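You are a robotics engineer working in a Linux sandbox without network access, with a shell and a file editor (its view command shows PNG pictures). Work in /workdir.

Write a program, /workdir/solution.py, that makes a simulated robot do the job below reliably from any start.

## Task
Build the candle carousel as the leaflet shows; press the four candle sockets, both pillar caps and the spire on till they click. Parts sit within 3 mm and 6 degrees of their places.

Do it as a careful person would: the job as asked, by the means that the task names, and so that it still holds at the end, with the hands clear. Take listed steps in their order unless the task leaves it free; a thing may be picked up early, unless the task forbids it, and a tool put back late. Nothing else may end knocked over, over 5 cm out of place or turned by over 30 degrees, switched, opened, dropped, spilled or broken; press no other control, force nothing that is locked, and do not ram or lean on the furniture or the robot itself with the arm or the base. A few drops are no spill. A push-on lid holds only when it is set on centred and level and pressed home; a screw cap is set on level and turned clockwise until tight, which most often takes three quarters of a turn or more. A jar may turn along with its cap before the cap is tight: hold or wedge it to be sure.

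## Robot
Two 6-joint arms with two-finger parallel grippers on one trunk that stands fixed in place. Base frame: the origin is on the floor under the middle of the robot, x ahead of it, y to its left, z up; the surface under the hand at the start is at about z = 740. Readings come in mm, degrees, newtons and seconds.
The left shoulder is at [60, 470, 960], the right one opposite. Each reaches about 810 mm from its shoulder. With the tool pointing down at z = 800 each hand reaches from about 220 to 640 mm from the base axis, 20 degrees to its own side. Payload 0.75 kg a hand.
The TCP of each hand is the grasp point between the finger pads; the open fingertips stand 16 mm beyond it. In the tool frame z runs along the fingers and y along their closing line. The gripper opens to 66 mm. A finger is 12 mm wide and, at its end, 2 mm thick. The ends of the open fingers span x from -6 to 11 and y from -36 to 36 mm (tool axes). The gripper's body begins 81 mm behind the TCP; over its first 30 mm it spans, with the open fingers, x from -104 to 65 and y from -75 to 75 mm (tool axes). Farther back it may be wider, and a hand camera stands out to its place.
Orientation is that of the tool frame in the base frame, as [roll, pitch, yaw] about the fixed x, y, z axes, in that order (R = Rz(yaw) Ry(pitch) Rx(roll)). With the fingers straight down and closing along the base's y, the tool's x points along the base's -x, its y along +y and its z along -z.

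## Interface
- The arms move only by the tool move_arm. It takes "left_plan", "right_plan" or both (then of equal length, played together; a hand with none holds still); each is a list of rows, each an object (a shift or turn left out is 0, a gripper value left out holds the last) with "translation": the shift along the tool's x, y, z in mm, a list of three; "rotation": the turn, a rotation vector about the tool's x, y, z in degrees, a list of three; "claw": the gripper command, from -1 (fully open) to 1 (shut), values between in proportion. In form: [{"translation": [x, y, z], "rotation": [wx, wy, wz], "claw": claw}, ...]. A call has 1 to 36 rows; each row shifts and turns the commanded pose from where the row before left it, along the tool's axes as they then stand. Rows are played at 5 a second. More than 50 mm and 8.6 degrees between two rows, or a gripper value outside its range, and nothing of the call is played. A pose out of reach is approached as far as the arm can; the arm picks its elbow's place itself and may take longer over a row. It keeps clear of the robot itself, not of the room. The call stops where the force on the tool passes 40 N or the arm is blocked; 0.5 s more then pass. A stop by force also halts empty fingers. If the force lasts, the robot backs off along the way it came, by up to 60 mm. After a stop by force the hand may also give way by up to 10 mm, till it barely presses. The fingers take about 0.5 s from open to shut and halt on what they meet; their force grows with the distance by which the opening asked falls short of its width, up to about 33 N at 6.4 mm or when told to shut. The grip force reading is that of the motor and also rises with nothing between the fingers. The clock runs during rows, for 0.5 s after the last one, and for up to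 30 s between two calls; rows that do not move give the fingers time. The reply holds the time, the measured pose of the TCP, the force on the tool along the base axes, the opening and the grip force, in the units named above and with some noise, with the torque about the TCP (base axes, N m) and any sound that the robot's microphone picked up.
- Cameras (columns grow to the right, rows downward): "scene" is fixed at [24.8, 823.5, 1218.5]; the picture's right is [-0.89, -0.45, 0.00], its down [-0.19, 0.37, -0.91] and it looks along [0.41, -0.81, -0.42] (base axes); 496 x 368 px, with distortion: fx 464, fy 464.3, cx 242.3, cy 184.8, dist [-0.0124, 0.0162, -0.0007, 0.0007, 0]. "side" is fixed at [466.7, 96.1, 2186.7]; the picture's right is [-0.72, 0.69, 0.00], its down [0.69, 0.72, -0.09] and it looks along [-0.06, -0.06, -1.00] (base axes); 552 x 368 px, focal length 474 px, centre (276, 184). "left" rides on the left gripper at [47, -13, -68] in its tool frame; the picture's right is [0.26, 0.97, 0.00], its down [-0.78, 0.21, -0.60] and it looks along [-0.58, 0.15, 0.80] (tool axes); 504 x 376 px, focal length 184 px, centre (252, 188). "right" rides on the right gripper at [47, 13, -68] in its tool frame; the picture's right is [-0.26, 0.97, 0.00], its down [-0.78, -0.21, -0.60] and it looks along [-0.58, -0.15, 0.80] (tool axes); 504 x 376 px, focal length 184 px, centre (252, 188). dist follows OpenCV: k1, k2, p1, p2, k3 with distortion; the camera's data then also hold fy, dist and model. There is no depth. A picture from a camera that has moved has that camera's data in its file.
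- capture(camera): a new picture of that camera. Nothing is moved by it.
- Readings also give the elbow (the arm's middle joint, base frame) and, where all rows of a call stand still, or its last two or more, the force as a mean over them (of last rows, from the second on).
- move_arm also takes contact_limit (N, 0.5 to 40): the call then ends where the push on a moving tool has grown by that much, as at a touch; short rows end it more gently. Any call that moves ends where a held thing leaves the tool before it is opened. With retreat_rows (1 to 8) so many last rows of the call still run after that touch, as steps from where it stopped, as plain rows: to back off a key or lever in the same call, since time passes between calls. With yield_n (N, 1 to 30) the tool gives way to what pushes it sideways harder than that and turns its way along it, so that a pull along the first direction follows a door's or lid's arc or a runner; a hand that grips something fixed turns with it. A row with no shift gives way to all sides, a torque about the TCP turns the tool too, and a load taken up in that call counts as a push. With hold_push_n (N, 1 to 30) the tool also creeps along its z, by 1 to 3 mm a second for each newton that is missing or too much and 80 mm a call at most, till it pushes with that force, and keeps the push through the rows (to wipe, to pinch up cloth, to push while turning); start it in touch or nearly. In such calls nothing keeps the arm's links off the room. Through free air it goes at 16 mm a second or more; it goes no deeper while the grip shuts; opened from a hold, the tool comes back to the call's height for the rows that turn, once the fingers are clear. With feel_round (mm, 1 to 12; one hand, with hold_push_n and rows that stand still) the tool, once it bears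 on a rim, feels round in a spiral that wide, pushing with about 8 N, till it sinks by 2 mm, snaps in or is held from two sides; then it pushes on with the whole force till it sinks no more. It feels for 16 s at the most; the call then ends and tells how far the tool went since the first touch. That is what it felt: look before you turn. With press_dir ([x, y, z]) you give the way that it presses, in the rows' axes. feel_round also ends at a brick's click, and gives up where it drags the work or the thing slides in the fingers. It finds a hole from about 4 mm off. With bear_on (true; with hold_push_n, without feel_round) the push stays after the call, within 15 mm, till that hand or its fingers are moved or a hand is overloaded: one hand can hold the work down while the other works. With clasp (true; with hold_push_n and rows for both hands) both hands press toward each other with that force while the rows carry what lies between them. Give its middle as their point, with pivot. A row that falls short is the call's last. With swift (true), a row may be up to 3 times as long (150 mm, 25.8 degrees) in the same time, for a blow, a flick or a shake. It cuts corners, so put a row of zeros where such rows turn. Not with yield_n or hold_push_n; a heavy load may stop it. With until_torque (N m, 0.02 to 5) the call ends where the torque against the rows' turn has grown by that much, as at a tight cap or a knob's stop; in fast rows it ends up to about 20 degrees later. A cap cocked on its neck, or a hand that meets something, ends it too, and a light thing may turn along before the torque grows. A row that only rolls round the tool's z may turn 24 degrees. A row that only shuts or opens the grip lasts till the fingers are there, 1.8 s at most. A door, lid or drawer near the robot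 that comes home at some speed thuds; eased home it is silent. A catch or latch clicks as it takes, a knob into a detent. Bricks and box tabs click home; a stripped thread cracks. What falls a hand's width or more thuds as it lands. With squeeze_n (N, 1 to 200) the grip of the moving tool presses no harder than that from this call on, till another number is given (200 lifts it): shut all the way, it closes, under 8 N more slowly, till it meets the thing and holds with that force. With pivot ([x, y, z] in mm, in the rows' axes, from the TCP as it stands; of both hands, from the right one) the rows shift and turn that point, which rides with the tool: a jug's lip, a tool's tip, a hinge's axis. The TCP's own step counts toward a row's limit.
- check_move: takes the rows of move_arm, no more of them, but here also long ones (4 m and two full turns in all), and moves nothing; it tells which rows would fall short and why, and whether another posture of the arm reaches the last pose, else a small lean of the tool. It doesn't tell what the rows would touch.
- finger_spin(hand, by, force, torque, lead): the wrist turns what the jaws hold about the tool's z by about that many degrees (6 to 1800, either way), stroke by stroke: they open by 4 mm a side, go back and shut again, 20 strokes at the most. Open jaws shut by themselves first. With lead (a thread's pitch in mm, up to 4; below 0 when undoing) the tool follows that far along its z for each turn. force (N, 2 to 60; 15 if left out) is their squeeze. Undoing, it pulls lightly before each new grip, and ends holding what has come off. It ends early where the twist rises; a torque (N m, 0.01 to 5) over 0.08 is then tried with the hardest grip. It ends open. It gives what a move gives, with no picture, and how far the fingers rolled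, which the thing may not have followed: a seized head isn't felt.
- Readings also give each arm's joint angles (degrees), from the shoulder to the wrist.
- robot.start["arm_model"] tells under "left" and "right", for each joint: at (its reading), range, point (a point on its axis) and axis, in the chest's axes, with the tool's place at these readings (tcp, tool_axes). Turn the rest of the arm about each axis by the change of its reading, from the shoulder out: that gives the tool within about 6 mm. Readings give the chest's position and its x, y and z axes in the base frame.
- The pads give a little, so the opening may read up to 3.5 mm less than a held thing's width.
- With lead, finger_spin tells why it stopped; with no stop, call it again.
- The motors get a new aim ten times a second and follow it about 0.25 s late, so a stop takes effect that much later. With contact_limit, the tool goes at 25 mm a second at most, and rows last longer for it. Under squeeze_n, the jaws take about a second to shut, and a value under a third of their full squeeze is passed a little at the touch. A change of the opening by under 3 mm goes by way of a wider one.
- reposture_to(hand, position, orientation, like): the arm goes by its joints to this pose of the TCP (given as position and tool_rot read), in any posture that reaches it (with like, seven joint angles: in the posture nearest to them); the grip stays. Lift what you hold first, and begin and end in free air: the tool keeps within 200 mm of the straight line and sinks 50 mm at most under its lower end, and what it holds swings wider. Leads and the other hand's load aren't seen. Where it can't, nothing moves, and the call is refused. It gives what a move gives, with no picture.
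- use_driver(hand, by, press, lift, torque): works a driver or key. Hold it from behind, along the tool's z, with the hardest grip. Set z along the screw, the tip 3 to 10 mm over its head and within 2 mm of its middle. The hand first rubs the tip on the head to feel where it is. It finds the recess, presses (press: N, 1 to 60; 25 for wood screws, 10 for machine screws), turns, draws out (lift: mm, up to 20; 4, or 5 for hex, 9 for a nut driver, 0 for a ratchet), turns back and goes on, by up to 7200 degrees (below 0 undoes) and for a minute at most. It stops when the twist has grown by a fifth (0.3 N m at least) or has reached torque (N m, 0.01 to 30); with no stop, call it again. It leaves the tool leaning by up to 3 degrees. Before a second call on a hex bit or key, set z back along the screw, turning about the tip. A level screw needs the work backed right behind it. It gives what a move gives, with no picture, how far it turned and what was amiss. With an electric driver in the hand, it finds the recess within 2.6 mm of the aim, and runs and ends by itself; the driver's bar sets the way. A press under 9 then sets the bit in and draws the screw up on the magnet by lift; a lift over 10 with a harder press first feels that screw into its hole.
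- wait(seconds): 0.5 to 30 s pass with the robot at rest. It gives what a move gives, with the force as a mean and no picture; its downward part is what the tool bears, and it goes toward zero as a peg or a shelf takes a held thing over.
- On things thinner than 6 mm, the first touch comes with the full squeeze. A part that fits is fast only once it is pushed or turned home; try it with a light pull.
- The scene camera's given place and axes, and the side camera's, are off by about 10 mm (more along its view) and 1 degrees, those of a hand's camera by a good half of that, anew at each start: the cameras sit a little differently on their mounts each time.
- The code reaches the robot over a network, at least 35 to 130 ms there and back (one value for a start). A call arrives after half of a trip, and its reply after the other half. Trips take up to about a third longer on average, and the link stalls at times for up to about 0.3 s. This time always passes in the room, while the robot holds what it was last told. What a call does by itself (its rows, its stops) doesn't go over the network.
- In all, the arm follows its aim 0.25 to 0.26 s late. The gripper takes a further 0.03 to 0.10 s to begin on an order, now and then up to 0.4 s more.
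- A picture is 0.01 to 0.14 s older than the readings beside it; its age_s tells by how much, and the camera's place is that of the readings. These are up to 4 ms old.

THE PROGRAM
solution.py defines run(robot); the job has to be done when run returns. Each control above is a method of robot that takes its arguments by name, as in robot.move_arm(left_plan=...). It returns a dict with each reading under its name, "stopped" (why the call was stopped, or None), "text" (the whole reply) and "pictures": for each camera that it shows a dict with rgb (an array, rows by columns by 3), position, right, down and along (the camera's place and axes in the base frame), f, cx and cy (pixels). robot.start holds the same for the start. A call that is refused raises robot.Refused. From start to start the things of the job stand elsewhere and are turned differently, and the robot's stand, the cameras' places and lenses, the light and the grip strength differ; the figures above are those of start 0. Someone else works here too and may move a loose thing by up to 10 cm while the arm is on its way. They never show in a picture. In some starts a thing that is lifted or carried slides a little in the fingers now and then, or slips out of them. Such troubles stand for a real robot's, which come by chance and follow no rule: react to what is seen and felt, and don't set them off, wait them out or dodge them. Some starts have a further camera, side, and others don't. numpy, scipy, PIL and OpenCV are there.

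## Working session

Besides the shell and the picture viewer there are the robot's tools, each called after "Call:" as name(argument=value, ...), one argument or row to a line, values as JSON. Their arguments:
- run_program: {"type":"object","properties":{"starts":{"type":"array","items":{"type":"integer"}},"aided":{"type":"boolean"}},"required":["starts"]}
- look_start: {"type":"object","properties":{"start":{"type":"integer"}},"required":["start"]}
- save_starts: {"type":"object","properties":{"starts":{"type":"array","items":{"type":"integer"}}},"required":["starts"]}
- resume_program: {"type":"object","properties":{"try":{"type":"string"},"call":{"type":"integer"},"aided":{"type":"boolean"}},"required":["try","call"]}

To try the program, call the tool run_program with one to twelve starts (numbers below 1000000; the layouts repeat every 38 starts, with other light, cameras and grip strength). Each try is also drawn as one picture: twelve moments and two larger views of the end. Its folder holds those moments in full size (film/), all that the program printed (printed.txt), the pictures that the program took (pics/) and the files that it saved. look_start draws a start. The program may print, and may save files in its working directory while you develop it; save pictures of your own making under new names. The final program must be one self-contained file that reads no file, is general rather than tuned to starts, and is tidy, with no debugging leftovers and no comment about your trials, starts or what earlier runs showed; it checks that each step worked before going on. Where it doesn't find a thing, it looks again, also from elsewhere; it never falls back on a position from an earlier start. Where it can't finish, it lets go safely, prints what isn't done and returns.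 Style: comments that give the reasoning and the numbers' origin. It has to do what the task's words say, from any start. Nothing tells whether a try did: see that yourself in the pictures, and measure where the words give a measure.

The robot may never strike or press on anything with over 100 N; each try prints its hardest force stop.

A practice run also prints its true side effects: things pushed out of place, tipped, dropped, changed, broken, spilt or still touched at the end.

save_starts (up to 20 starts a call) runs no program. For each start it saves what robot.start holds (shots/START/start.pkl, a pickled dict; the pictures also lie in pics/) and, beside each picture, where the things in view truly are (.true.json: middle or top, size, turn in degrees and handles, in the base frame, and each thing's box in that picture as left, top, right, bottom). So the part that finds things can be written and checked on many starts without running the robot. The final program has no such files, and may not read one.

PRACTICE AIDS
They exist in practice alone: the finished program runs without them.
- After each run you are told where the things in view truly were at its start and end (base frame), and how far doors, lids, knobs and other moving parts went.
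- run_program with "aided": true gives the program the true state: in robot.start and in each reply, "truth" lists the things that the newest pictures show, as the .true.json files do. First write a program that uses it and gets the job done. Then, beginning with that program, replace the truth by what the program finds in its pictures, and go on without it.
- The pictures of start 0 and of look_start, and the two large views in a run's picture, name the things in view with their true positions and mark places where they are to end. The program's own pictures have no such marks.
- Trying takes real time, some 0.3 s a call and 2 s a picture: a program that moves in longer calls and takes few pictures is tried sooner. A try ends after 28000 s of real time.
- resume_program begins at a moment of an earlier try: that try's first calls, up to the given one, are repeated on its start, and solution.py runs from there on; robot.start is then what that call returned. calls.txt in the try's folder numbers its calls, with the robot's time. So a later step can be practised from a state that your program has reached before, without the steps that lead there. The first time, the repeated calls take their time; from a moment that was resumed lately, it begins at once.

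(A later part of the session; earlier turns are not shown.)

```bash
cd /workdir && grep -n "TRACE\|SNAP\|TRUTH" src/p*.py | cut -c1-170; cat dev/ed.py; cat dev/trace.py dev/tail.py
```

```text
src/p2_arm.py:178:        TRACE("    inch", self.side, "want", want, "step", step, "miss", miss)
src/p4b_finding.py:92:        TRACE("    candidate", shape.name, origin(thing.pose), match, score, len(near), buried)
src/p5_calibration.py:35:        TRACE("sighting", view.arm.side, confirmed, np.sqrt(np.diag(covariance)) * [1, 1, 1, 57, 57, 57])
src/p7_bench.py:52:        TRACE("  travel", arm.side, origin(pose), "gap", gaps.min(), "miss", step_between(arm.pose, pose) * [1, 1, 1, 57, 57, 57])
src/p7_bench.py:61:        SNAP(self, arm, reply)
src/p7_bench.py:91:        TRACE("  viewpoint", arm.side, cost, pose is not None and norm(carry(pose, mount) - target), pose is not None and blindness(pose))
src/p7_bench.py:162:            TRACE("  rack", shape.name, score)
src/p8_handling.py:136:        TRACE("   measure", thing.shape.name, score, origin(thing.pose - before), confirmed)
src/p8_handling.py:167:            TRACE("   carrier", step_between(before, carrier.pose) * [1, 1, 1, 57, 57, 57], confirmed)
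src/p8_handling.py:205:        TRACE("  shut", arm.opening, "moved", carry(arm.pose, PINCH) - target)
src/p8_handling.py:258:            TRACE("FLAT2", carry(arm.pose, tip) - flange, arm.force)
src/p8_handling.py:307:            TRACE("   trials", np.array([100 * trial[0] for trial in trials]))
src/p8_handling.py:315:        TRACE("   gauge", best[0], confirmed * 100, "off", origin(part.pose) - seat.home, "lean", lean(part.pose) / DEG, arm.held and step_between(
src/p8_handling.py:359:                TRACE("  stir", carry(arm.pose, foot) - mouth)
src/p8_handling.py:362:                TRACE("  stirred", carry(arm.pose, foot) - mouth)
src/p8_handling.py:365:        TRACE("  lowered", sunk, "of", depth, carry(arm.pose, foot) - mouth, arm.clicked, arm.force)
src/p8_handling.py:376:            TRACE("  press", stage, carry(arm.pose, foot) - mouth, arm.clicked, arm.force)
src/p9_job.py:73:        TRACE("ASIDE", part.shape.name, move.arm.side, "cost", move.cost, origin(part.pose), move.seat.mouth)
src/p9_job.py:113:        TRACE("STATION", origin(self.base.pose), station, yaw_of(self.base.pose) / DEG)
src/p9_job.py:160:                TRACE("  leg", carry(arm.pose - after, tips), pull, arm.force)
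src/p9_job.py:165:        TRACE("DRAWN", origin(self.base.pose), yaw_of(self.base.pose) / DEG)
src/p9_job.py:224:        TRACE("TURN", angle / DEG, cost, arm.side, steps)
src/p9_job.py:261:        TRACE("MOVE", shape.name, move.arm.side, "cost", move.cost, "tilt", round(180 - lean(move.hand) / DEG), origin(move.part.pose), move.seat.mouth,
src/p9_job.py:276:        TRACE("PLACED", part.shape.name, origin(part.pose) - part.seat.home, lean(part.pose) / DEG, right, TRUTH(part))
src/p9_job.py:363:            TRACE("FOUND", shape.name, origin(thing.pose), lean(thing.pose) / DEG, score)
src/p9_job.py:406:        TRACE("TROUBLE", trouble)
def sub(f,a,b):
    f=[g for g in __import__('glob').glob('/workdir/src/*.py')+__import__('glob').glob('/workdir/dev/*.py') if f in g.split('/')[-1]][0]
    s=open(f).read(); assert s.count(a)==1,(f,a,s.count(a)); open(f,'w').write(s.replace(a,b))
def between(f,a,b,new):
    f=[g for g in __import__('glob').glob('/workdir/src/*.py') if f in g.split('/')[-1]][0]
    s=open(f).read(); assert s.count(a)==1,(f,a,s.count(a)); i=s.index(a); j=s.index(b,i+len(a)) if b else len(s); open(f,'w').write(s[:i]+new+s[j:])
import pickle, time, traceback
_T = open("trace.txt", "w"); _L = open("log.pkl", "wb"); _N = [0]; _TRUTH = [[]]; _LAST = [None]
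def _fmt(a):
    if isinstance(a, np.ndarray): return "[" + " ".join("%.1f" % x for x in a.ravel()) + "]"
    if isinstance(a, (float, np.floating)): return "%.2f" % a
    return str(a)
def TRACE(*a):
    _T.write(" ".join(_fmt(x) for x in a) + "\n"); _T.flush()
def SNAP(b, arm, reply):
    p = reply["pictures"][arm.side]; _TRUTH[0] = reply.get("truth") or []
    TRACE("  #%d" % _N[0], arm.side); _N[0] += 1
    pickle.dump(dict(h=arm.side, cam={k: p[k] for k in ("f", "cx", "cy")}, reading={a.side: a.reading for a in b.arms},
        w={a.side: a.opening for a in b.arms}, errors={a.side: a.errors for a in b.arms}, truth=reply.get("truth"),
        grip={a.side: a.held and (b.things.index(a.held), a.grip) for a in b.arms},
        support=[b.things.index(t.support) if t.support in b.things else None for t in b.things], t=_LAST[0]["clock"],
        things=[(t.shape.name, t.pose) for t in b.things]), _L); _L.flush()

def TRUTH(part):
    c = [t for t in _TRUTH[0] if part.shape.name in t["name"]]
    if not c: return ""
    t = min(c, key=lambda t: np.abs(part.middle - t["centre"]).sum())
    return "truth %s z %s tilt %s" % (t["centre"][:2], t["foot_top_z"], t["tilt"])
cv2.setNumThreads(1)


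import io, base64, zlib
_M = open("moves.pkl", "wb"); _CALLS = [0]
_play = Arm.play
def _logged(self, aims, openings=()):
    import sys
    before = self.aim, self.reading, self.bias.copy()
    try: _play(self, aims, openings)
    finally:
        f = sys._getframe(1)
        pickle.dump(dict(side=self.side, by=f.f_code.co_name, by2=f.f_back.f_code.co_name, before=before, aims=np.array(aims), reading=self.reading, way=self.way, call=_CALLS[0],
            errors=self.errors, t=_LAST[0]["clock"], w=self.opening, force=_LAST[0][self.side + "_force"], gf=_LAST[0][self.side + "_grip_force"], free=f.f_locals.get("free"), held=self.held and self.held.shape.name), _M); _M.flush()
Arm.play = _logged
class _Counting:
    def __init__(self, robot): self._r = robot
    def __getattr__(self, name):
        a = getattr(self._r, name)
        if name in ("move_arm", "capture", "reposture_to", "wait", "check_move"):
            def call(**k):
                _CALLS[0] += 1
                try: r = a(**k)
                except self._r.Refused as e:
                    TRACE("REFUSED", _CALLS[0], name, str(e)[:300]); raise
                if name in ("move_arm", "reposture_to", "wait"):
                    _LAST[0] = {x: y for x, y in r.items() if x != "pictures"}
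                    if r.get("heard"): TRACE("  HEARD", r["heard"], _CALLS[0])
                    if r.get("stopped"): TRACE("STOPPED", _CALLS[0], r["stopped"])
                    odd = [l for l in r.get("text", "").splitlines() if l.strip() and not re.match(r"(clock|left_|right_|chest|heard)", l)]
                    key = re.sub(r"[-\d.]+", "#", " | ".join(odd))
                    _SEEN[key] += 1
                    if _SEEN[key] < 4: TRACE("TEXT", _CALLS[0], name, " | ".join(odd)[:400])
                return r
            return call
        return a
_SEEN = collections.Counter()
class _P(pickle.Pickler):
    def persistent_id(self, o):
        if isinstance(o, Shape): return [k for k, v in globals().items() if v is o][0]
        if isinstance(o, _Counting): return "_ROBOT"
        if isinstance(o, type) and o.__name__ in ("Builder", "Arm", "Thing", "Seat"): return o.__name__
        if isinstance(o, (Calibration, View)): return "_NONE"
class _U(pickle.Unpickler):
    def persistent_load(self, k): return globals()[k]
_NONE = None
def _checkpointed(method):
    def call(self, *a):
        f = io.BytesIO(); _P(f).dump(self)
        open("state_%d.txt" % _CALLS[0], "wb").write(base64.b64encode(zlib.compress(f.getvalue())))
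        TRACE("STATE", _CALLS[0], "t", _LAST[0]["clock"], "real", time.time() - _T0, "cpu", time.process_time())
        return method(self, *a)
    return call
Builder.advance = _checkpointed(Builder.advance); Builder.prepare = _checkpointed(Builder.prepare)
_T0 = time.time(); _run = run; _init = Builder.__init__
def _resumed(self, robot):
    b = _U(io.BytesIO(zlib.decompress(base64.b64decode(_STATE)))).load(); _CALLS[0] = _AT
    _init(self, robot); vars(self).update(vars(b))
    for arm in self.arms: arm.read(robot.start)
def run(robot):
    global _ROBOT
    _ROBOT = robot = _Counting(robot); _LAST[0] = robot.start
    if "_STATE" in globals(): Builder.__init__ = _resumed
    try:
        _run(robot)
        TRACE("END", _CALLS[0], "t", _LAST[0]["clock"], "real", time.time() - _T0, "cpu", time.process_time())
    except Exception:
        TRACE("".join(l for l in traceback.format_exc().splitlines(True) if not l.startswith("    ")))
        print(traceback.format_exc()[-100:])
```

```bash
cd /workdir && cat src/p8_handling.py
```

```text
# ---------------------------------------------------------------------------
# Handling: taking a part and putting it somewhere.
# ---------------------------------------------------------------------------
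PINCH = np.array([2.5, 0.0, 8.0])  # the middle of the pads' ends, in the tool's frame
FINGERTIPS = box_corners((-1, 7), [0], [16])
TILTS = np.array([0, 12, 22, 30, 36, 40, 43, 46, 50, 55, 62]) * DEG
FALLEN_TILTS = np.array([-70, -54, -46, -38, 70, 80, 92, 106, 122]) * DEG  # only for a part on its side
FINGER_ROOM = 16  # how much wider than a part the fingers come and go
HOVER = 9.0       # a part is lined up this far over the mouth that it is to enter
FLANGE = 1.9      # the thickness of a socket's flange
MOST_FORCE = 31   # pressing ends at this reading; at 40 N the robot would stop and back off

# width: between the pads. pinches: where on the part, the best first; the fingertips end
# about 9 mm lower. depth: from the first entry till home. clicks: has to be pressed home.
Handling = collections.namedtuple("Handling", "width pinches depth clicks")
HANDLING = {
    SOCKET: Handling(18, [(0, 0, 22.5)], 8, True),
    BUSH: Handling(20, [(0, 0, 22)], 10, False),
    TURNTABLE: Handling(8, [(0, 0, 125), (0, 0, 143)], 11, False),
    TREE: Handling(20.7, [(0, 0, 33)], 6, False),
    PILLAR: Handling(15.8, [(0, 0, 90), (0, 0, 120)], 13, False),
    CANDLE: Handling(12.8, [(0, 0, 52)], 15, False),
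    BAR: Handling(21.5, [(-22, 0, 11.5), (22, 0, 11.5)], 18, False),
    CAP: Handling(19.7, [(0, 0, 13.5)], 8, True),
    FAN: Handling(23.8, [(0, 0, 29)], 40, False),
    SPIRE: Handling(13.8, [(0, 0, 14.5)], 8, True),
}


class Seat:
    """Where a part is to go: in by a mouth, given in its hosts' frames, and down by depth.

    The cross bar has two hosts, which also set its yaw, and gets to them via an entry on the
    spindle. A spot on the table has no host, and a part may lie there, tipped by an angle.
    """

    def __init__(self, hosts, mouth, depth, yaw=None, tip=0.0):
        self.hosts, self.local, self.depth = hosts, np.array(mouth, float), depth
        self.given_yaw, self.tip, self.entry = yaw, tip, self

    def __eq__(self, other):
        return bool(other) and (self.hosts, *self.local, self.depth) == (other.hosts, *other.local, other.depth)

    @property
    def mouth(self):
        return np.mean([carry(host.pose, self.local) for host in self.hosts] or [self.local], axis=0)

    @property
    def yaw(self):
        if len(self.hosts) == 2:
            return bearing(carry(self.hosts[0].pose - self.hosts[1].pose, self.local))
        return self.given_yaw

    @property
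    def home(self):
        return self.mouth - self.depth * UP

    def poses(self):
        """The poses that a part may have once it is home."""
        yaws = np.arange(0, 360, 10 if self.yaw is None else 360 if self.tip else 180) * DEG + (self.yaw or 0)
        return standing(self.home, yaws) @ turn(1, self.tip)

    def rises(self):
        """Heights over home, up to that from which the part comes straight down."""
        top = self.entry.mouth[2] - self.home[2] + HOVER + 8
        return np.linspace(0, top, 2 + int(top / 25))


def has_fallen(thing):
    return lean(thing.pose) > 25 * DEG


def grasps(part):
    """Ways to hold a part, as (cost, the tool's pose in its frame).

    Some tilt lets the hand's camera see under the part; a lot makes the wrist yield.
    """
    return [(0.4 * rank + (abs(tilt) / (26 * DEG) - 1) ** 2, shift(pinch) @ hand_attitude(0, tilt) @ shift(-PINCH))
            for tilt in (np.r_[TILTS, FALLEN_TILTS] if has_fallen(part) else TILTS)
            for rank, pinch in enumerate(HANDLING[part.shape].pinches)]


def like_poses(part):
    """The poses that look the same to the fingers as the part's own, with the pads upright."""
    if part.shape is BAR:
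        return part.pose @ turn(2, np.r_[0, np.pi])
    if not has_fallen(part):
        return part.pose @ turn(2, np.arange(0, 360, 10) * DEG)
    return standing(origin(part.pose), bearing(part.pose[:3, 2])) @ turn(1, lean(part.pose)) @ turn(2, np.r_[0, np.pi])


def carrier_of(thing):
    return carrier_of(thing.support) if thing.support else thing


def costs_of(ways):
    return np.array([cost for cost, _ in ways])


class Handler(Bench):
    def ways(self, arm, shape, poses, hands, rises, obstacles, costs=0.0):
        """Per pose of the hand on a shape, the best (cost, tool pose) for holding it at one of the poses."""
        space = Space(arm.side, HANDLING[shape].width + FINGER_ROOM, obstacles)
        ground, found = carry(poses[0], shape.skin)[:, 2].min(), []
        for hand in hands:
            digging = ground + 2 - carry(poses @ hand, FINGERTIPS)[..., 2].min(-1)
            found.append(space.best(lift(digging.clip(0)) @ poses @ hand, costs, rises))
        return found

    def ways_to_take(self, arm, part, hands, things=None):
        obstacles = [thing for thing in things or self.things if thing is not part]
        rises, poses = part.seat.rises() if part.seat else (0, 15, 30), like_poses(part)
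        # At the very end of the reach the pads may stop 4 mm short of the part's middle.
        return self.ways(arm, part.shape, np.r_[poses, poses @ shift([-4, 0, 0])], hands, rises, obstacles,
                         np.repeat([0, 8], len(poses)))

    def relocate(self, thing, pose):
        """Notes a thing's new pose; its riders go along."""
        change = pose @ inverse(thing.pose)
        for moved in [thing] + riders(thing, self.things):
            moved.pose = change @ moved.pose

    def measure(self, thing, views, spread):
        """Looks for a thing within spread mm of where it was and fits it; false if it is not there."""
        twist, before = (thing.shape.symmetry or 0) / 2, thing.pose
        probe = Thing(thing.shape, thing.pose)
        score = search(probe, views, [other for other in self.things if other is not thing],
                       [spread, spread, 1, 0, 0, spread * DEG * has_fallen(thing)], min(twist, spread * DEG),
                       thing.shape.middle)
        self.relocate(thing, probe.pose)
        leaning = 0.8 * DEG if thing.support else 0.3 * DEG  # one picture alone tells a lean poorly
        turns = [4 * DEG] * 3 if lean(before) > 8 * DEG else [leaning, leaning, 0.1 * twist]
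        doubt = probe.pose, 0 * UP, [spread / 3, spread / 3, 1.5, *turns]
        (confirmed,), _ = fit({thing: doubt}, views, self.things, (5, 3, 2, 1.5))
        TRACE("   measure", thing.shape.name, score, origin(thing.pose - before), confirmed)
        # Faint edges will do where the thing turns up just where it was expected.
        if score > 0.8 * LEAST_SCORE and confirmed > (0.5 if norm(origin(thing.pose - before)) > 1.5 else 0.35):
            return True
        self.relocate(thing, before)
        return False

    def measure_twist(self, thing, views):
        """The turntable and the fan spin freely; this finds how far one has turned, with any trees on it."""
        twists = np.linspace(-0.5, 0.5, 61) * thing.shape.symmetry
        changes = thing.pose @ turn(2, twists) @ inverse(thing.pose)
        scores = scorer(thing, views, self.things)(thing.pose + 0 * changes, twists) - 0.04 * abs(twists)
        for tree in riders(thing, [other for other in self.things if other.shape is TREE]):
            poses = shift(origin(changes @ tree.pose - tree.pose)) @ tree.pose
            scores += scorer(tree, views, self.things)(poses, 0 * twists)
        self.relocate(thing, changes[scores.argmax()] @ thing.pose)

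    def measure_carrier(self, carrier, views):
        """Fits the base or a rack, with all that it carries, as one body; false if it is not there."""
        self.relocate(carrier, on_table(carrier.pose))
        for part in riders(carrier, self.things):
            if part.built:
                self.relocate(part, standing(part.seat.home, yaw_of(part.pose)))
        before = carrier.pose
        doubt = before, 18 * UP, [4, 4, 2, 0.3 * DEG, 0.3 * DEG, 2 * DEG]
        for reaches in ((6, 4), (12, 8, 5, 3), (2,)):
            fit({carrier: doubt}, views, self.things, reaches, (1.5, 0.25), whole=True)
            for part in riders(carrier, self.things):
                if part.shape in (TURNTABLE, FAN):
                    self.measure_twist(part, views)
            (confirmed,), _ = fit({carrier: doubt}, views, self.things, (3, 2), (1.5, 0.25), whole=True)
            TRACE("   carrier", step_between(before, carrier.pose) * [1, 1, 1, 57, 57, 57], confirmed)
            if confirmed > 0.5:
                return True
            self.relocate(carrier, before)
            for view in views:
                view.recalibrate()
        return False

    def inspect(self, arm, thing, pose):
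        """Measures a thing from near the tool pose that is to take it. Returns the view."""
        def detour(_, postures):
            return norm((postures - backward(arm.side, pose)) * JOINT_LEVERS) / 100

        points = carry(thing.pose, thing.shape.skin[::len(thing.shape.skin) // 15] * [0.7, 0.7, 1])
        view = self.look_from(arm, self.viewpoint(arm, points, 150 + 0.6 * thing.shape.size, detour, spare=30))
        # In one picture, a carrier tells how far off a slender part is better than the part itself.
        carried = thing.support and self.measure_carrier(carrier_of(thing), [view])
        if not (carried and self.measure(thing, [view], 2) or self.measure(thing, [view], 10)):
            raise Lost(thing)
        return view

    def grab(self, arm, part, pose, earlier):
        """Shuts the fingers on a part, at a tool pose that moves along with the last look at it."""
        width = HANDLING[part.shape].width
        pinched = carry(inverse(part.pose) @ pose, PINCH)
        arm.set_opening(width + FINGER_ROOM)
        self.travel(arm, lift(22.0) @ pose, 8)
        view = self.picture(arm)
        # The new picture has to show it on its own: the part may have been moved since the earlier one.
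        if not (self.measure(part, [view], 9) and self.measure(part, [view, earlier], 6)):
            raise Lost(part)
        target = carry(part.pose, pinched)
        arm.follow(arm.line_to(shift(target + 4 * UP - carry(pose, PINCH)) @ pose, 4))
        if norm(carry(arm.pose, PINCH) - target) > 9 or norm(arm.settle(PINCH, target, 1)) > 3.5:
            raise Trouble(f"the fingers do not get round the {part.shape.name}")
        arm.set_opening(0, 5)
        if arm.opening > width:  # the fingers may be late
            arm.set_opening(0)
        TRACE("  shut", arm.opening, "moved", carry(arm.pose, PINCH) - target)
        if not width - 4.5 < arm.opening < width + 2:
            raise Trouble(f"the fingers missed the {part.shape.name}")
        arm.grip = inverse(arm.pose) @ part.pose
        arm.grip[1, 3] -= carry(arm.grip, pinched)[1]  # the pads centre it

    def take(self, arm, part, hand):
        view = self.inspect(arm, part, self.ways_to_take(arm, part, [hand])[0][1])
        (_, pose), = self.ways_to_take(arm, part, [hand])
        if pose is None:
            raise Trouble(f"the {part.shape.name} cannot be taken as planned")
        self.grab(arm, part, pose, view)
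        height = part.seat.rises()[-1] if part.seat else 28
        part.haunts = [(part.pose, part.support, part.seat)] if part.support else []
        arm.held, arm.clicked, part.support, part.seat = part, False, None, None
        self.rise(arm, height)
        self.check_grip(arm)

    def check_grip(self, arm):
        """Fingers that have shut further than any part is wide have lost theirs."""
        part = arm.held
        part.pose = arm.pose @ arm.grip
        if arm.opening < 2.5:
            arm.held = arm.grip = None
            self.things.remove(part)
            raise Lost(part)

    def rise(self, arm, height):
        arm.follow(arm.line_to(lift(float(height)) @ arm.pose, 4))

    def let_go(self, arm, part):
        """Slackens, opens and lifts the fingers off a part."""
        arm.relax()
        if arm.held:
            part.pose = arm.pose @ arm.grip
        arm.held = arm.grip = None
        if part.shape is SOCKET and arm.clicked:
            self.press_flat(arm, part)
        arm.set_opening(HANDLING[part.shape].width + FINGER_ROOM, 4)
        self.rise(arm, 25)

    def press_flat(self, arm, socket):
        """Presses a socket's flange down with the loosened fingers, one on each side of its cup.

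        It clicks even while the pads hold it some degrees askew, and its candle would lean with it.
        """
        tip, flange = min(FINGERTIPS, key=lambda tip: carry(arm.pose, tip)[2]), socket.seat.mouth + FLANGE * UP
        arm.set_opening(HANDLING[SOCKET].width + 2.5, 3)
        self.lower(arm, tip, flange, 0)
        track = shift((flange - carry(arm.pose, tip)) * [0.5, 0.5, 0]) @ arm.pose
        for _ in range(3):
            if arm.force < MOST_FORCE:
                arm.press(tip, 3, track, 0)
            TRACE("FLAT2", carry(arm.pose, tip) - flange, arm.force)
        arm.relax()

    def watch(self, observer, seat):
        """Puts the free hand's camera where it sees the mouth from the side, low down."""
        holder = self.other(observer)
        own_eye = origin(camera_pose(holder.side, holder.reading, holder.errors))

        def wish(eyes, postures):
            rays = unit(eyes - seat.mouth)
            in_line = np.cos(bearing(rays) - bearing(own_eye - seat.mouth))
            way = norm((postures - observer.q) * JOINT_LEVERS)
            return 3 * in_line ** 8 + 0.6 * (1 - in_line ** 2) ** 4 + 6 * (rays[:, 2] - 0.45) ** 2 + way / 600

        mouths = [carry(host.pose, seat.local) for host in seat.hosts]
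        points = np.concatenate([mouth + ring(6, z, 4) for mouth in mouths for z in (1, HOVER, HOVER + 10)])
        self.travel(observer, self.viewpoint(observer, points, 150, wish, 22), first=False)
        if observer.opening < FULL_OPENING - 3:
            observer.set_opening(FULL_OPENING)

    def gauge(self, arm, part, seat):
        """Measures the carousel and a part at its seat, from both hands at once.

        Returns how much of the part was confirmed (0 to 1).
        """
        views = [self.picture(arm), self.picture(self.other(arm))]
        if not self.measure_carrier(self.base, views):
            raise Lost(self.base)
        pinched = carry(inverse(arm.grip), PINCH) if arm.held else 0 * UP
        doubt = [3, 3, 3, 5 * DEG, 5 * DEG, 5 * DEG * bool(part.shape.symmetry)]
        others = [thing for thing in self.things if thing is not part]

        def guess(start, reach, handicap=0.0):
            probe = Thing(part.shape, start)
            rating = search(probe, views, others, np.repeat([reach, 4 * DEG], 3), pivot=pinched, count=170 * reach)
            if arm.held:  # a slender part shows little of how far it has slid down
                rating = search(probe, views, others, [0, 0, 12, 0, 0, 0], count=80)
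            (share,), _ = fit({probe: (probe.pose, pinched, doubt)}, views, others, (4, 3, 2), (0.01, 0.01))
            return share + 0.5 * rating - handicap, share, probe.pose

        best = guess(part.pose, 3)
        if best[1] < 0.8:
            if arm.held:  # it may have slid or swung between the pads
                swings = turn(1, np.arange(-24, 25, 8) * DEG)
                starts, reach = arm.pose @ shift(PINCH) @ swings @ shift(-PINCH) @ arm.grip, 9
            else:  # it may lean far over in its hole
                leans = spin(ring(15 * DEG, 0, 10))
                starts, reach = shift(seat.home + 2 * UP) @ leans @ turn(2, yaw_of(part.pose)), 3
            trials = [best] + [guess(start, reach, 0.06) for start in starts]
            TRACE("   trials", np.array([100 * trial[0] for trial in trials]))
            best = max(trials, key=lambda trial: trial[0])
        part.pose = best[2]
        doubts = {part: (part.pose, pinched, doubt)}
        for host in seat.hosts:  # the holes leave the parts about 1 mm of play
            twist = 20 * DEG * bool(host.shape.symmetry)
            doubts[host] = host.pose, 0 * UP, [0.7, 0.7, 0.5, 0.5 * DEG, 0.5 * DEG, twist]
        confirmed, _ = fit(doubts, views, self.things, (4, 3, 2, 1.5))
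        TRACE("   gauge", best[0], confirmed * 100, "off", origin(part.pose) - seat.home, "lean", lean(part.pose) / DEG, arm.held and step_between(arm.grip @ shift(pinched), inverse(arm.pose) @ part.pose @ shift(pinched)) * [1, 1, 1, 57, 57, 57])
        return confirmed[0]

    def line_up(self, arm, seat):
        """Brings the held part upright over the mouth, by what both cameras show."""
        part = arm.held
        for attempt in range(6):
            self.check_grip(arm)
            if self.gauge(arm, part, seat) < 0.45:
                raise Trouble(f"the {part.shape.name} is not seen in the fingers")
            arm.grip = inverse(arm.pose) @ part.pose
            skew = 0 if seat.yaw is None else wrap(seat.yaw - yaw_of(part.pose), np.pi)
            goal = standing(seat.mouth + HOVER * UP, yaw_of(part.pose) + skew)
            miss = origin(goal - part.pose)
            if max(lean(part.pose), 3 * abs(skew)) > (1.7 + 0.3 * attempt) * DEG or miss[2] > HOVER - 2.5:
                goal = lift(float(attempt)) @ goal @ inverse(arm.grip)  # a loaded arm tends to end low
                path = np.r_[arm.line_to(lift(6.0) @ goal, 4), arm.line_to(goal, 3, lift(6.0) @ goal)]
                if joint_room(path).min() < -8 * DEG or lean(part.pose) > 10 * DEG:
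                    raise Trouble(f"the {part.shape.name} has shifted in the fingers")
                arm.follow(path)
                continue
            arm.settle(origin(arm.grip), origin(goal) - max(miss[2], HOVER - 5) * UP, 0.7)
            if norm(miss[:2]) < 3:  # so short a shift can be trusted to the joints' readings
                return
        raise Trouble(f"the {part.shape.name} does not line up")

    def lower(self, arm, foot, mouth, depth, gently=False):
        """Feels a point that rides with the tool down through a mouth till it stops. Returns how far it has sunk.

        It has stopped when it stays behind its aim: by 2.5 mm (about 4 N) where it may meet
        the rim or the bottom, and by twice that elsewhere. Gently lowered, it is left to
        sink the last millimetre by itself.
        """
        stirred = False
        mouth = mouth - 0.6 * heading(arm.q[0])  # a sinking hand drifts so far away from its shoulder
        aimed = sunk = mouth[2] - carry(arm.pose, foot)[2]
        while sunk < (depth - 1.5 if gently else depth + 4):
            aimed = max(aimed, sunk) + (1.7 if -6 < sunk < 3 or sunk > depth - 5 else 4)
            arm.inch(foot, mouth - aimed * UP, aimed < -1)
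            before, sunk = sunk, mouth[2] - carry(arm.pose, foot)[2]
            wary = sunk < before + 0.5 and (-1.2 < sunk < 3 or sunk > depth - 1.2)
            if aimed - sunk > (2.5 if wary else 5):
                if stirred or not -0.5 < sunk < min(3.5, depth - 2.5):
                    break
                TRACE("  stir", carry(arm.pose, foot) - mouth)
                arm.stir(foot, 2 if gently else 5)
                stirred, sunk = True, mouth[2] - carry(arm.pose, foot)[2]
                TRACE("  stirred", carry(arm.pose, foot) - mouth)
                if aimed - sunk > 2.5:
                    break
        TRACE("  lowered", sunk, "of", depth, carry(arm.pose, foot) - mouth, arm.clicked, arm.force)
        return sunk

    def press_home(self, arm, mouth):
        """Presses the held part down by 3 N more at a time till it clicks. Returns how far it has sunk."""
        foot = origin(arm.grip)
        track = shift((mouth - carry(arm.pose, foot)) * [0.7, 0.7, 0]) @ arm.pose
        for stage in range(8):
            flush = arm.clicked  # the click may come a millimetre early, so one more press follows it
            arm.press(PINCH, 3, track, 0.5 if stage and not flush else 0)
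            sunk = mouth[2] - carry(arm.pose, foot)[2]
            TRACE("  press", stage, carry(arm.pose, foot) - mouth, arm.clicked, arm.force)
            on_rim = stage > 0 and sunk < 1.5 and not arm.clicked
            if flush or on_rim or arm.force > MOST_FORCE:
                break
        return sunk

    def insert(self, arm, seat, clicks):
        """Gets the held part so far into a seat that it cannot come out by itself."""
        for attempt in range(4):
            self.line_up(arm, seat)
            # Later attempts scatter a little, in case the pictures mislead in the same way each time.
            mouth = seat.mouth + self.random.normal(0, 0.25 * attempt, 3) * [1, 1, 0]
            upright = arm.pose
            # A push on a tree would tip the turntable and leave the tree askew.
            sunk = self.lower(arm, origin(arm.grip), mouth, seat.depth, gently=arm.held.shape is TREE)
            if clicks and sunk > -0.5:
                sunk = self.press_home(arm, mouth)
            if arm.clicked or sunk > max(seat.depth - 4, 3):
                return
            arm.relax()
            above = shift(seat.mouth + (HOVER + 5) * UP - carry(upright, origin(arm.grip))) @ upright
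            arm.follow([*arm.line_to(above, 4), *arm.line_to(lift(-5.0) @ above, 3, above)])
        raise Trouble(f"the {arm.held.shape.name} does not go in")

    def way_to_put(self, arm, seat):
        """(cost, tool pose) for putting the held part in a seat, as it sits in the fingers."""
        space = Space(arm.side, HANDLING[arm.held.shape].width + FINGER_ROOM,
                      [thing for thing in self.things if thing is not arm.held])
        facing = turn(2, bearing(inverse(arm.grip)[:3, 1]) - np.pi / 2)
        poses = np.concatenate([seat.poses() @ turn(2, half) @ inverse(facing) for half in (0, np.pi)]
                               if seat.tip else [seat.poses()])
        return space.best(poses @ inverse(arm.grip), rise=seat.rises(), least=1)

    def put(self, arm, seat, clicks=False):
        """Brings the held part to a seat and lets go of it there."""
        part, pose = arm.held, self.way_to_put(arm, seat)[1]
        if pose is None:
            raise Trouble(f"the {part.shape.name} cannot be put down as it is held")
        if seat.hosts:
            support = self.base if part.shape is BAR else seat.hosts[0]
            part.haunts.append((standing(seat.home, yaw_of(pose @ arm.grip)), support, seat))
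        self.travel(arm, shift(seat.entry.mouth + HOVER * UP - seat.home) @ pose, 8)
        self.check_grip(arm)
        if seat.entry is not seat:
            self.watch(self.other(arm), seat.entry)
            self.insert(arm, seat.entry, False)
        if seat.hosts:
            self.watch(self.other(arm), seat)
            try:
                self.insert(arm, seat, clicks)
            except Trouble:
                if not arm.clicked:  # after a click, lifting the part would lift the carousel
                    raise
            _, part.support, part.seat = part.haunts[-1]
        else:
            self.lower(arm, origin(arm.grip), seat.mouth, 0)
        part.haunts = []
        self.let_go(arm, part)
        if not (seat.hosts or seat.tip):
            part.pose = on_table(part.pose)

    def press_again(self, arm, part):
        """Grips a part that sits in its seat without a click anew and higher up, and presses."""
        self.watch(self.other(arm), part.seat)
        if self.gauge(arm, part, part.seat) < 0.6 or norm((origin(part.pose) - part.seat.home)[:2]) > 4:
            raise Lost(part)
        costs, hands = zip(*grasps(part))
        ways = self.ways_to_take(arm, part, hands)
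        pose = ways[np.argmin(costs + costs_of(ways))][1]
        if pose is not None:
            self.grab(arm, part, lift(1.5) @ pose, self.picture(self.other(arm)))
            self.press_home(arm, part.seat.mouth)
            self.let_go(arm, part)

    def sits_right(self, arm, part):
        """Whether the pictures show a part within the task's 3 mm and 6 degrees of its place."""
        released = part.pose
        for look in range(2):
            if look:
                self.watch(self.other(arm), part.seat)
            part.pose = released if look else standing(part.seat.home, yaw_of(released))
            if self.gauge(arm, part, part.seat) < 0.6:
                part.pose = released
                continue
            off = np.maximum(origin(part.pose) - part.seat.home, [-np.inf, -np.inf, 0])  # it cannot be too deep
            if max(norm(off) / 3, lean(part.pose) / (6 * DEG)) < 1 + part.doubted / 4:
                return True
        part.doubted += 1  # if it looks no better when put in anew, the pictures are likelier at fault
        return False
```

```bash
cd /workdir && sed -n 75,108p src/p4b_finding.py; echo ------; sed -n 20,45p src/p5_calibration.py; echo ------; sed -n 25,100p src/p7_bench.py; echo -----; sed -n 140,209p src/p7_bench.py
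```

```text
def find(shape, attitudes, views, others, allowed, count=5):
    """Things of a shape that the views may show where no other thing is, as (merit, thing), best first."""
    found, level = [], carry(attitudes[0], shape.skin)[:, 2].min()
    taken = taken_by([other for other in others if other.skin[:, 2].max() > TABLE + level + 6])
    for pose, match in candidates(shape, attitudes, views, allowed & ~taken, count):
        thing = Thing(shape, pose)
        near = best_views(thing, views, others)
        spread, twist = 6 + shape.size / 12, (shape.symmetry or 0) / 2 * (len(attitudes) == 1)
        search(thing, near, others, [spread, spread, 0, 0, 0, 7 * DEG * (len(attitudes) > 1)], twist, shape.middle)
        if twist:
            search_twist(thing, near, others)
        score = search(thing, near, others, [2, 2, 1.5, 0, 0, 0], count=60)
        # The search may end on a neighbour's edges: a rack's shaded wall looks like the cross bar.
        body = np.r_[thing.skin, (thing.skin + thing.middle) / 2]
        buried = max([(distance_to(other.solids, body) < -2.5).mean() for other in others], default=0)
        TRACE("    candidate", shape.name, origin(thing.pose), match, score, len(near), buried)
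        if score > LEAST_SCORE and buried < 0.04:
            found.append((score + match, thing))
    found.sort(key=lambda pair: -pair[0])
    return [(merit, thing) for i, (merit, thing) in enumerate(found)
            if all(norm(thing.middle - better.middle) > shape.size for _, better in found[:i])]


def table_depth(views):
    """A map over GRID of how far each cell lies behind the table's front edge."""
    rise = np.gradient(cv2.GaussianBlur(from_above(views, ["table"], 0), (0, 0), 1), axis=0)
    columns = np.flatnonzero(abs(GRID[0, :, 1]) < 450)
    lines = itertools.product(range(len(GRID) // 2), np.linspace(-0.15, 0.15, 31))
    row, slope = max(lines, key=lambda line: rise[
        (line[0] + line[1] * GRID[0, columns, 1] / CELL).round().astype(int).clip(0), columns].sum())
    return GRID[..., 0] - GRID[row, 0, 0] - slope * GRID[..., 1]

------
        return [view for view, *_ in self.sightings if view.arm is arm]

    def add(self, view, others=()):
        """Measures the base in one view on its own and, if that is sound, solves again."""
        view.recalibrate()
        others = [other for other in others if other is not self.base]
        spots = candidates(BASE, standing_attitudes(BASE), [view], norm(GRID - origin(self.base.pose)) < 130, 1)
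        if not spots or view.shows(self.base.skin).mean() < 0.55:
            return False
        seen = Thing(BASE, standing(origin(spots[0][0]), yaw_of(self.base.pose)))
        loose = {seen: (seen.pose, 18 * UP, [30, 30, 30, 0.1, 0.1, 10])}
        fit(loose, [view], others, (12, 8, 5, 3))
        search_twist(seen, [view], others)
        (confirmed,), matrix = fit(loose, [view], others, (5, 3, 2, 1.5))
        covariance = inverse(matrix)[:6, :6]
        TRACE("sighting", view.arm.side, confirmed, np.sqrt(np.diag(covariance)) * [1, 1, 1, 57, 57, 57])
        # The yaw is known to half a degree only where several holes are in view.
        if confirmed < 0.6 or covariance[5, 5] > (0.5 * DEG) ** 2:
            return False
        # With six sightings an arm is right to a few mm, so a larger miss is a base that was moved.
        if len(self.views(view.arm)) >= 6 and norm(origin(seen.pose - self.base.pose)[:2]) > 18:
            self.base.pose = on_table(seen.pose)
            self.base_moved()
        self.sightings.append((view, len(self.places) - 1, inverse(view.pose) @ seen.pose,
                               np.linalg.cholesky(inverse(covariance)).T))
        self.solve()
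------
        self.random = np.random.default_rng(0)
        self.base = self.calibration = self.depth = None

    def other(self, arm):
        return self.arms[1 - self.arms.index(arm)]

    def space(self, arm, opening=None, alone=False):
        """The room for an arm with what it holds; alone leaves the other arm out."""
        for holder in self.arms:
            if holder.held:
                holder.held.pose = holder.pose @ holder.grip
        return Space(arm.side, opening or arm.opening, [thing for thing in self.things if thing is not arm.held],
                     None if alone else self.other(arm), arm.held and (arm.held.shape, arm.grip), self.floor)

    def travel(self, arm, pose, descent=0, first=True):
        """Goes to a tool pose, the last so many mm straight down so that the slack is taken up.

        If this arm comes first, the other one is sent to its rest when it is in the way.
        """
        above = lift(float(descent)) @ pose
        goal = backward(arm.side, above)
        path, gaps = self.space(arm, alone=first).route(arm.q, goal)
        if first and (self.space(arm).clearance(path[::-3]) < np.minimum(gaps[::-3] - 3, 15)).any():
            self.rest(self.other(arm))
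            path, gaps = self.space(arm).route(arm.q, goal)
        arm.anchor()
        arm.follow([*paced(path, gaps), *arm.line_to(pose, 4, above)])
        TRACE("  travel", arm.side, origin(pose), "gap", gaps.min(), "miss", step_between(arm.pose, pose) * [1, 1, 1, 57, 57, 57])

    def rest(self, arm):
        pose = survey_pose(arm.side, *SURVEY[0])
        if norm(origin(arm.pose - pose)) > 20:
            self.travel(arm, pose, first=False)

    def picture(self, arm):
        reply = self.robot.capture(camera=arm.side)
        SNAP(self, arm, reply)
        return View(arm, reply["pictures"][arm.side], self.arms)

    def viewpoint(self, arm, points, distance, wish, spare=0.0):
        """A free tool pose from which the camera has the points in sight.

        wish(eyes, postures) adds to the candidates' costs. What lies within spare mm before
        a point does not count as hiding it.
        """
        target, mount, other = points.mean(0), origin(camera_mount(arm.side, arm.errors)), self.other(arm)
        yaw, tilt, roll, ahead, aside = self.random.uniform(
            [-80, -15, -25, 0, -25], [80, 70, 25, 36, 25], (4000, 5)).T * DEG
        ranges = self.random.uniform(0.9, 2.2, 4000)
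        attitudes = hand_attitude(bearing(target - shoulder(arm.side)) + yaw, tilt) @ turn(0, roll)
        eyes = target - distance * ranges[:, None] * (attitudes @ turn(1, -ahead) @ turn(0, aside))[:, :3, 2]
        poses = shift(eyes) @ attitudes @ shift(-mount)
        if not other.held and norm((origin(other.pose) - target)[:2]) < 220:
            self.rest(other)

        def blindness(pose):
            eye = carry(pose, mount)
            hands = np.r_[hand_shape(arm.side, FULL_OPENING)[0][:2] @ inverse(pose),
                          hand_shape(other.side, round(other.opening))[0] @ inverse(other.pose)]
            spared = points + spare * unit(eye - points)
            blockers = in_the_way(self.things, eye, target, norm(points - target).max())
            return 8 * (hidden(eye, spared, hands, 3) | hidden(eye, spared, blockers)).mean()

        costs = 3 * (ranges - 1) ** 2 + wish(eyes, backward(arm.side, poses))
        space = self.space(arm, FULL_OPENING)
        cost, pose = space.best(poses, costs, least=15, comfortable=25, judge=blindness)
        TRACE("  viewpoint", arm.side, cost, pose is not None and norm(carry(pose, mount) - target), pose is not None and blindness(pose))
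        if pose is None:
            raise Trouble(f"the {arm.side} hand has no place to look from")
        return pose

    def look_from(self, arm, pose):
        self.travel(arm, pose, first=not self.other(arm).held)
        if arm.opening < FULL_OPENING - 3:
            arm.set_opening(FULL_OPENING)
        return self.picture(arm)
-----
        return views

    def stocked(self, pose, rack_shape, views):
        """A rack at a pose with all that belongs in it, and how well the views bear out the latter."""
        rack = Thing(rack_shape, pose)
        stock = [Thing(shape, pose @ slot, rack) for shape, slot in STOCK[rack_shape]]
        expected = np.array([origin(part.pose) for part in stock])
        scores = [search(part, best_views(part, views, stock + [rack], 3), stock + [rack],
                         [10, 10, 0, 0, 0, 0], (part.shape.symmetry or 0) / 2, count=300) for part in stock]
        # A board's upper and lower edges are easily confused, so the stock tells its place best.
        rack.pose = shift(np.median([origin(part.pose) for part in stock] - expected, axis=0)) @ pose
        return np.mean(scores), [rack] + stock

    def inventory(self, views):
        """All things of the kit as the views show them, and the shapes that are still missing."""
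        self.depth = table_depth(views)
        allowed, things, missing = IN_REACH & (self.depth > 0), [self.base], []
        boards = find(CANDLE_RACK, standing_attitudes(CANDLE_RACK), views, things, allowed, 4)
        for shape in STOCK:
            score, found = max((self.stocked(board.pose @ turn(2, yaw), shape, best_views(board, views, [], 6))
                                for _, board in boards[:3] for yaw in (0, np.pi)),
                               key=lambda pair: pair[0], default=(0, []))
            TRACE("  rack", shape.name, score)
            if score > LEAST_SCORE:
                things += found
            else:
                missing.append(shape)
        for shape, count in LOOSE_PARTS.items():
            found = find(shape, standing_attitudes(shape), views, things, allowed, count + 3)[:count]
            things += [thing for _, thing in found]
            missing += [shape] * (count - len(found))
        return things, missing

    def find_base(self, views):
        """Begins the calibration on the base; false if it is not seen. A tray may share its colour, not its holes."""
        for pose, _ in candidates(BASE, standing_attitudes(BASE), views, IN_REACH, 4):
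            self.base = Thing(BASE, pose)
            self.calibration = Calibration(self.arms, self.base)
            if sum(self.calibration.add(view) for view in views):
                return True
        return False

    def get_bearings(self):
        """Calibrates both arms and finds the kit, with further looks for whatever is missing."""
        self.things, self.floor = [], ABOVE_EVERYTHING
        views = self.survey()
        if not self.find_base(views):
            views += self.look_around(np.array([550.0, 0.0]))
            if not self.find_base(views):
                raise Trouble("the base is not to be seen")
        for arm in self.arms[::-1]:
            views += self.calibrate(arm, 6, 300)
        for view in views:
            view.recalibrate()
        things, missing = self.inventory(views)
        if missing:
            for place in box_corners((400, 580), (-350, 0, 350), [TABLE]):
                views += self.look_around(place, 1)
            things, missing = self.inventory(views)
        if missing:
            raise Trouble("not to be seen: " + ", ".join(shape.name for shape in missing))
        self.things, self.floor = things, TABLE
        for arm in self.arms:
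            with contextlib.suppress(Trouble):  # close sightings only refine the calibration
                self.calibrate(arm, 9, 180)
        for view in views:
            view.recalibrate()
        for thing in self.things[1:]:
            search(thing, best_views(thing, views, self.things), self.things, [4, 4, 1.5, 0, 0, 0], count=100)
```

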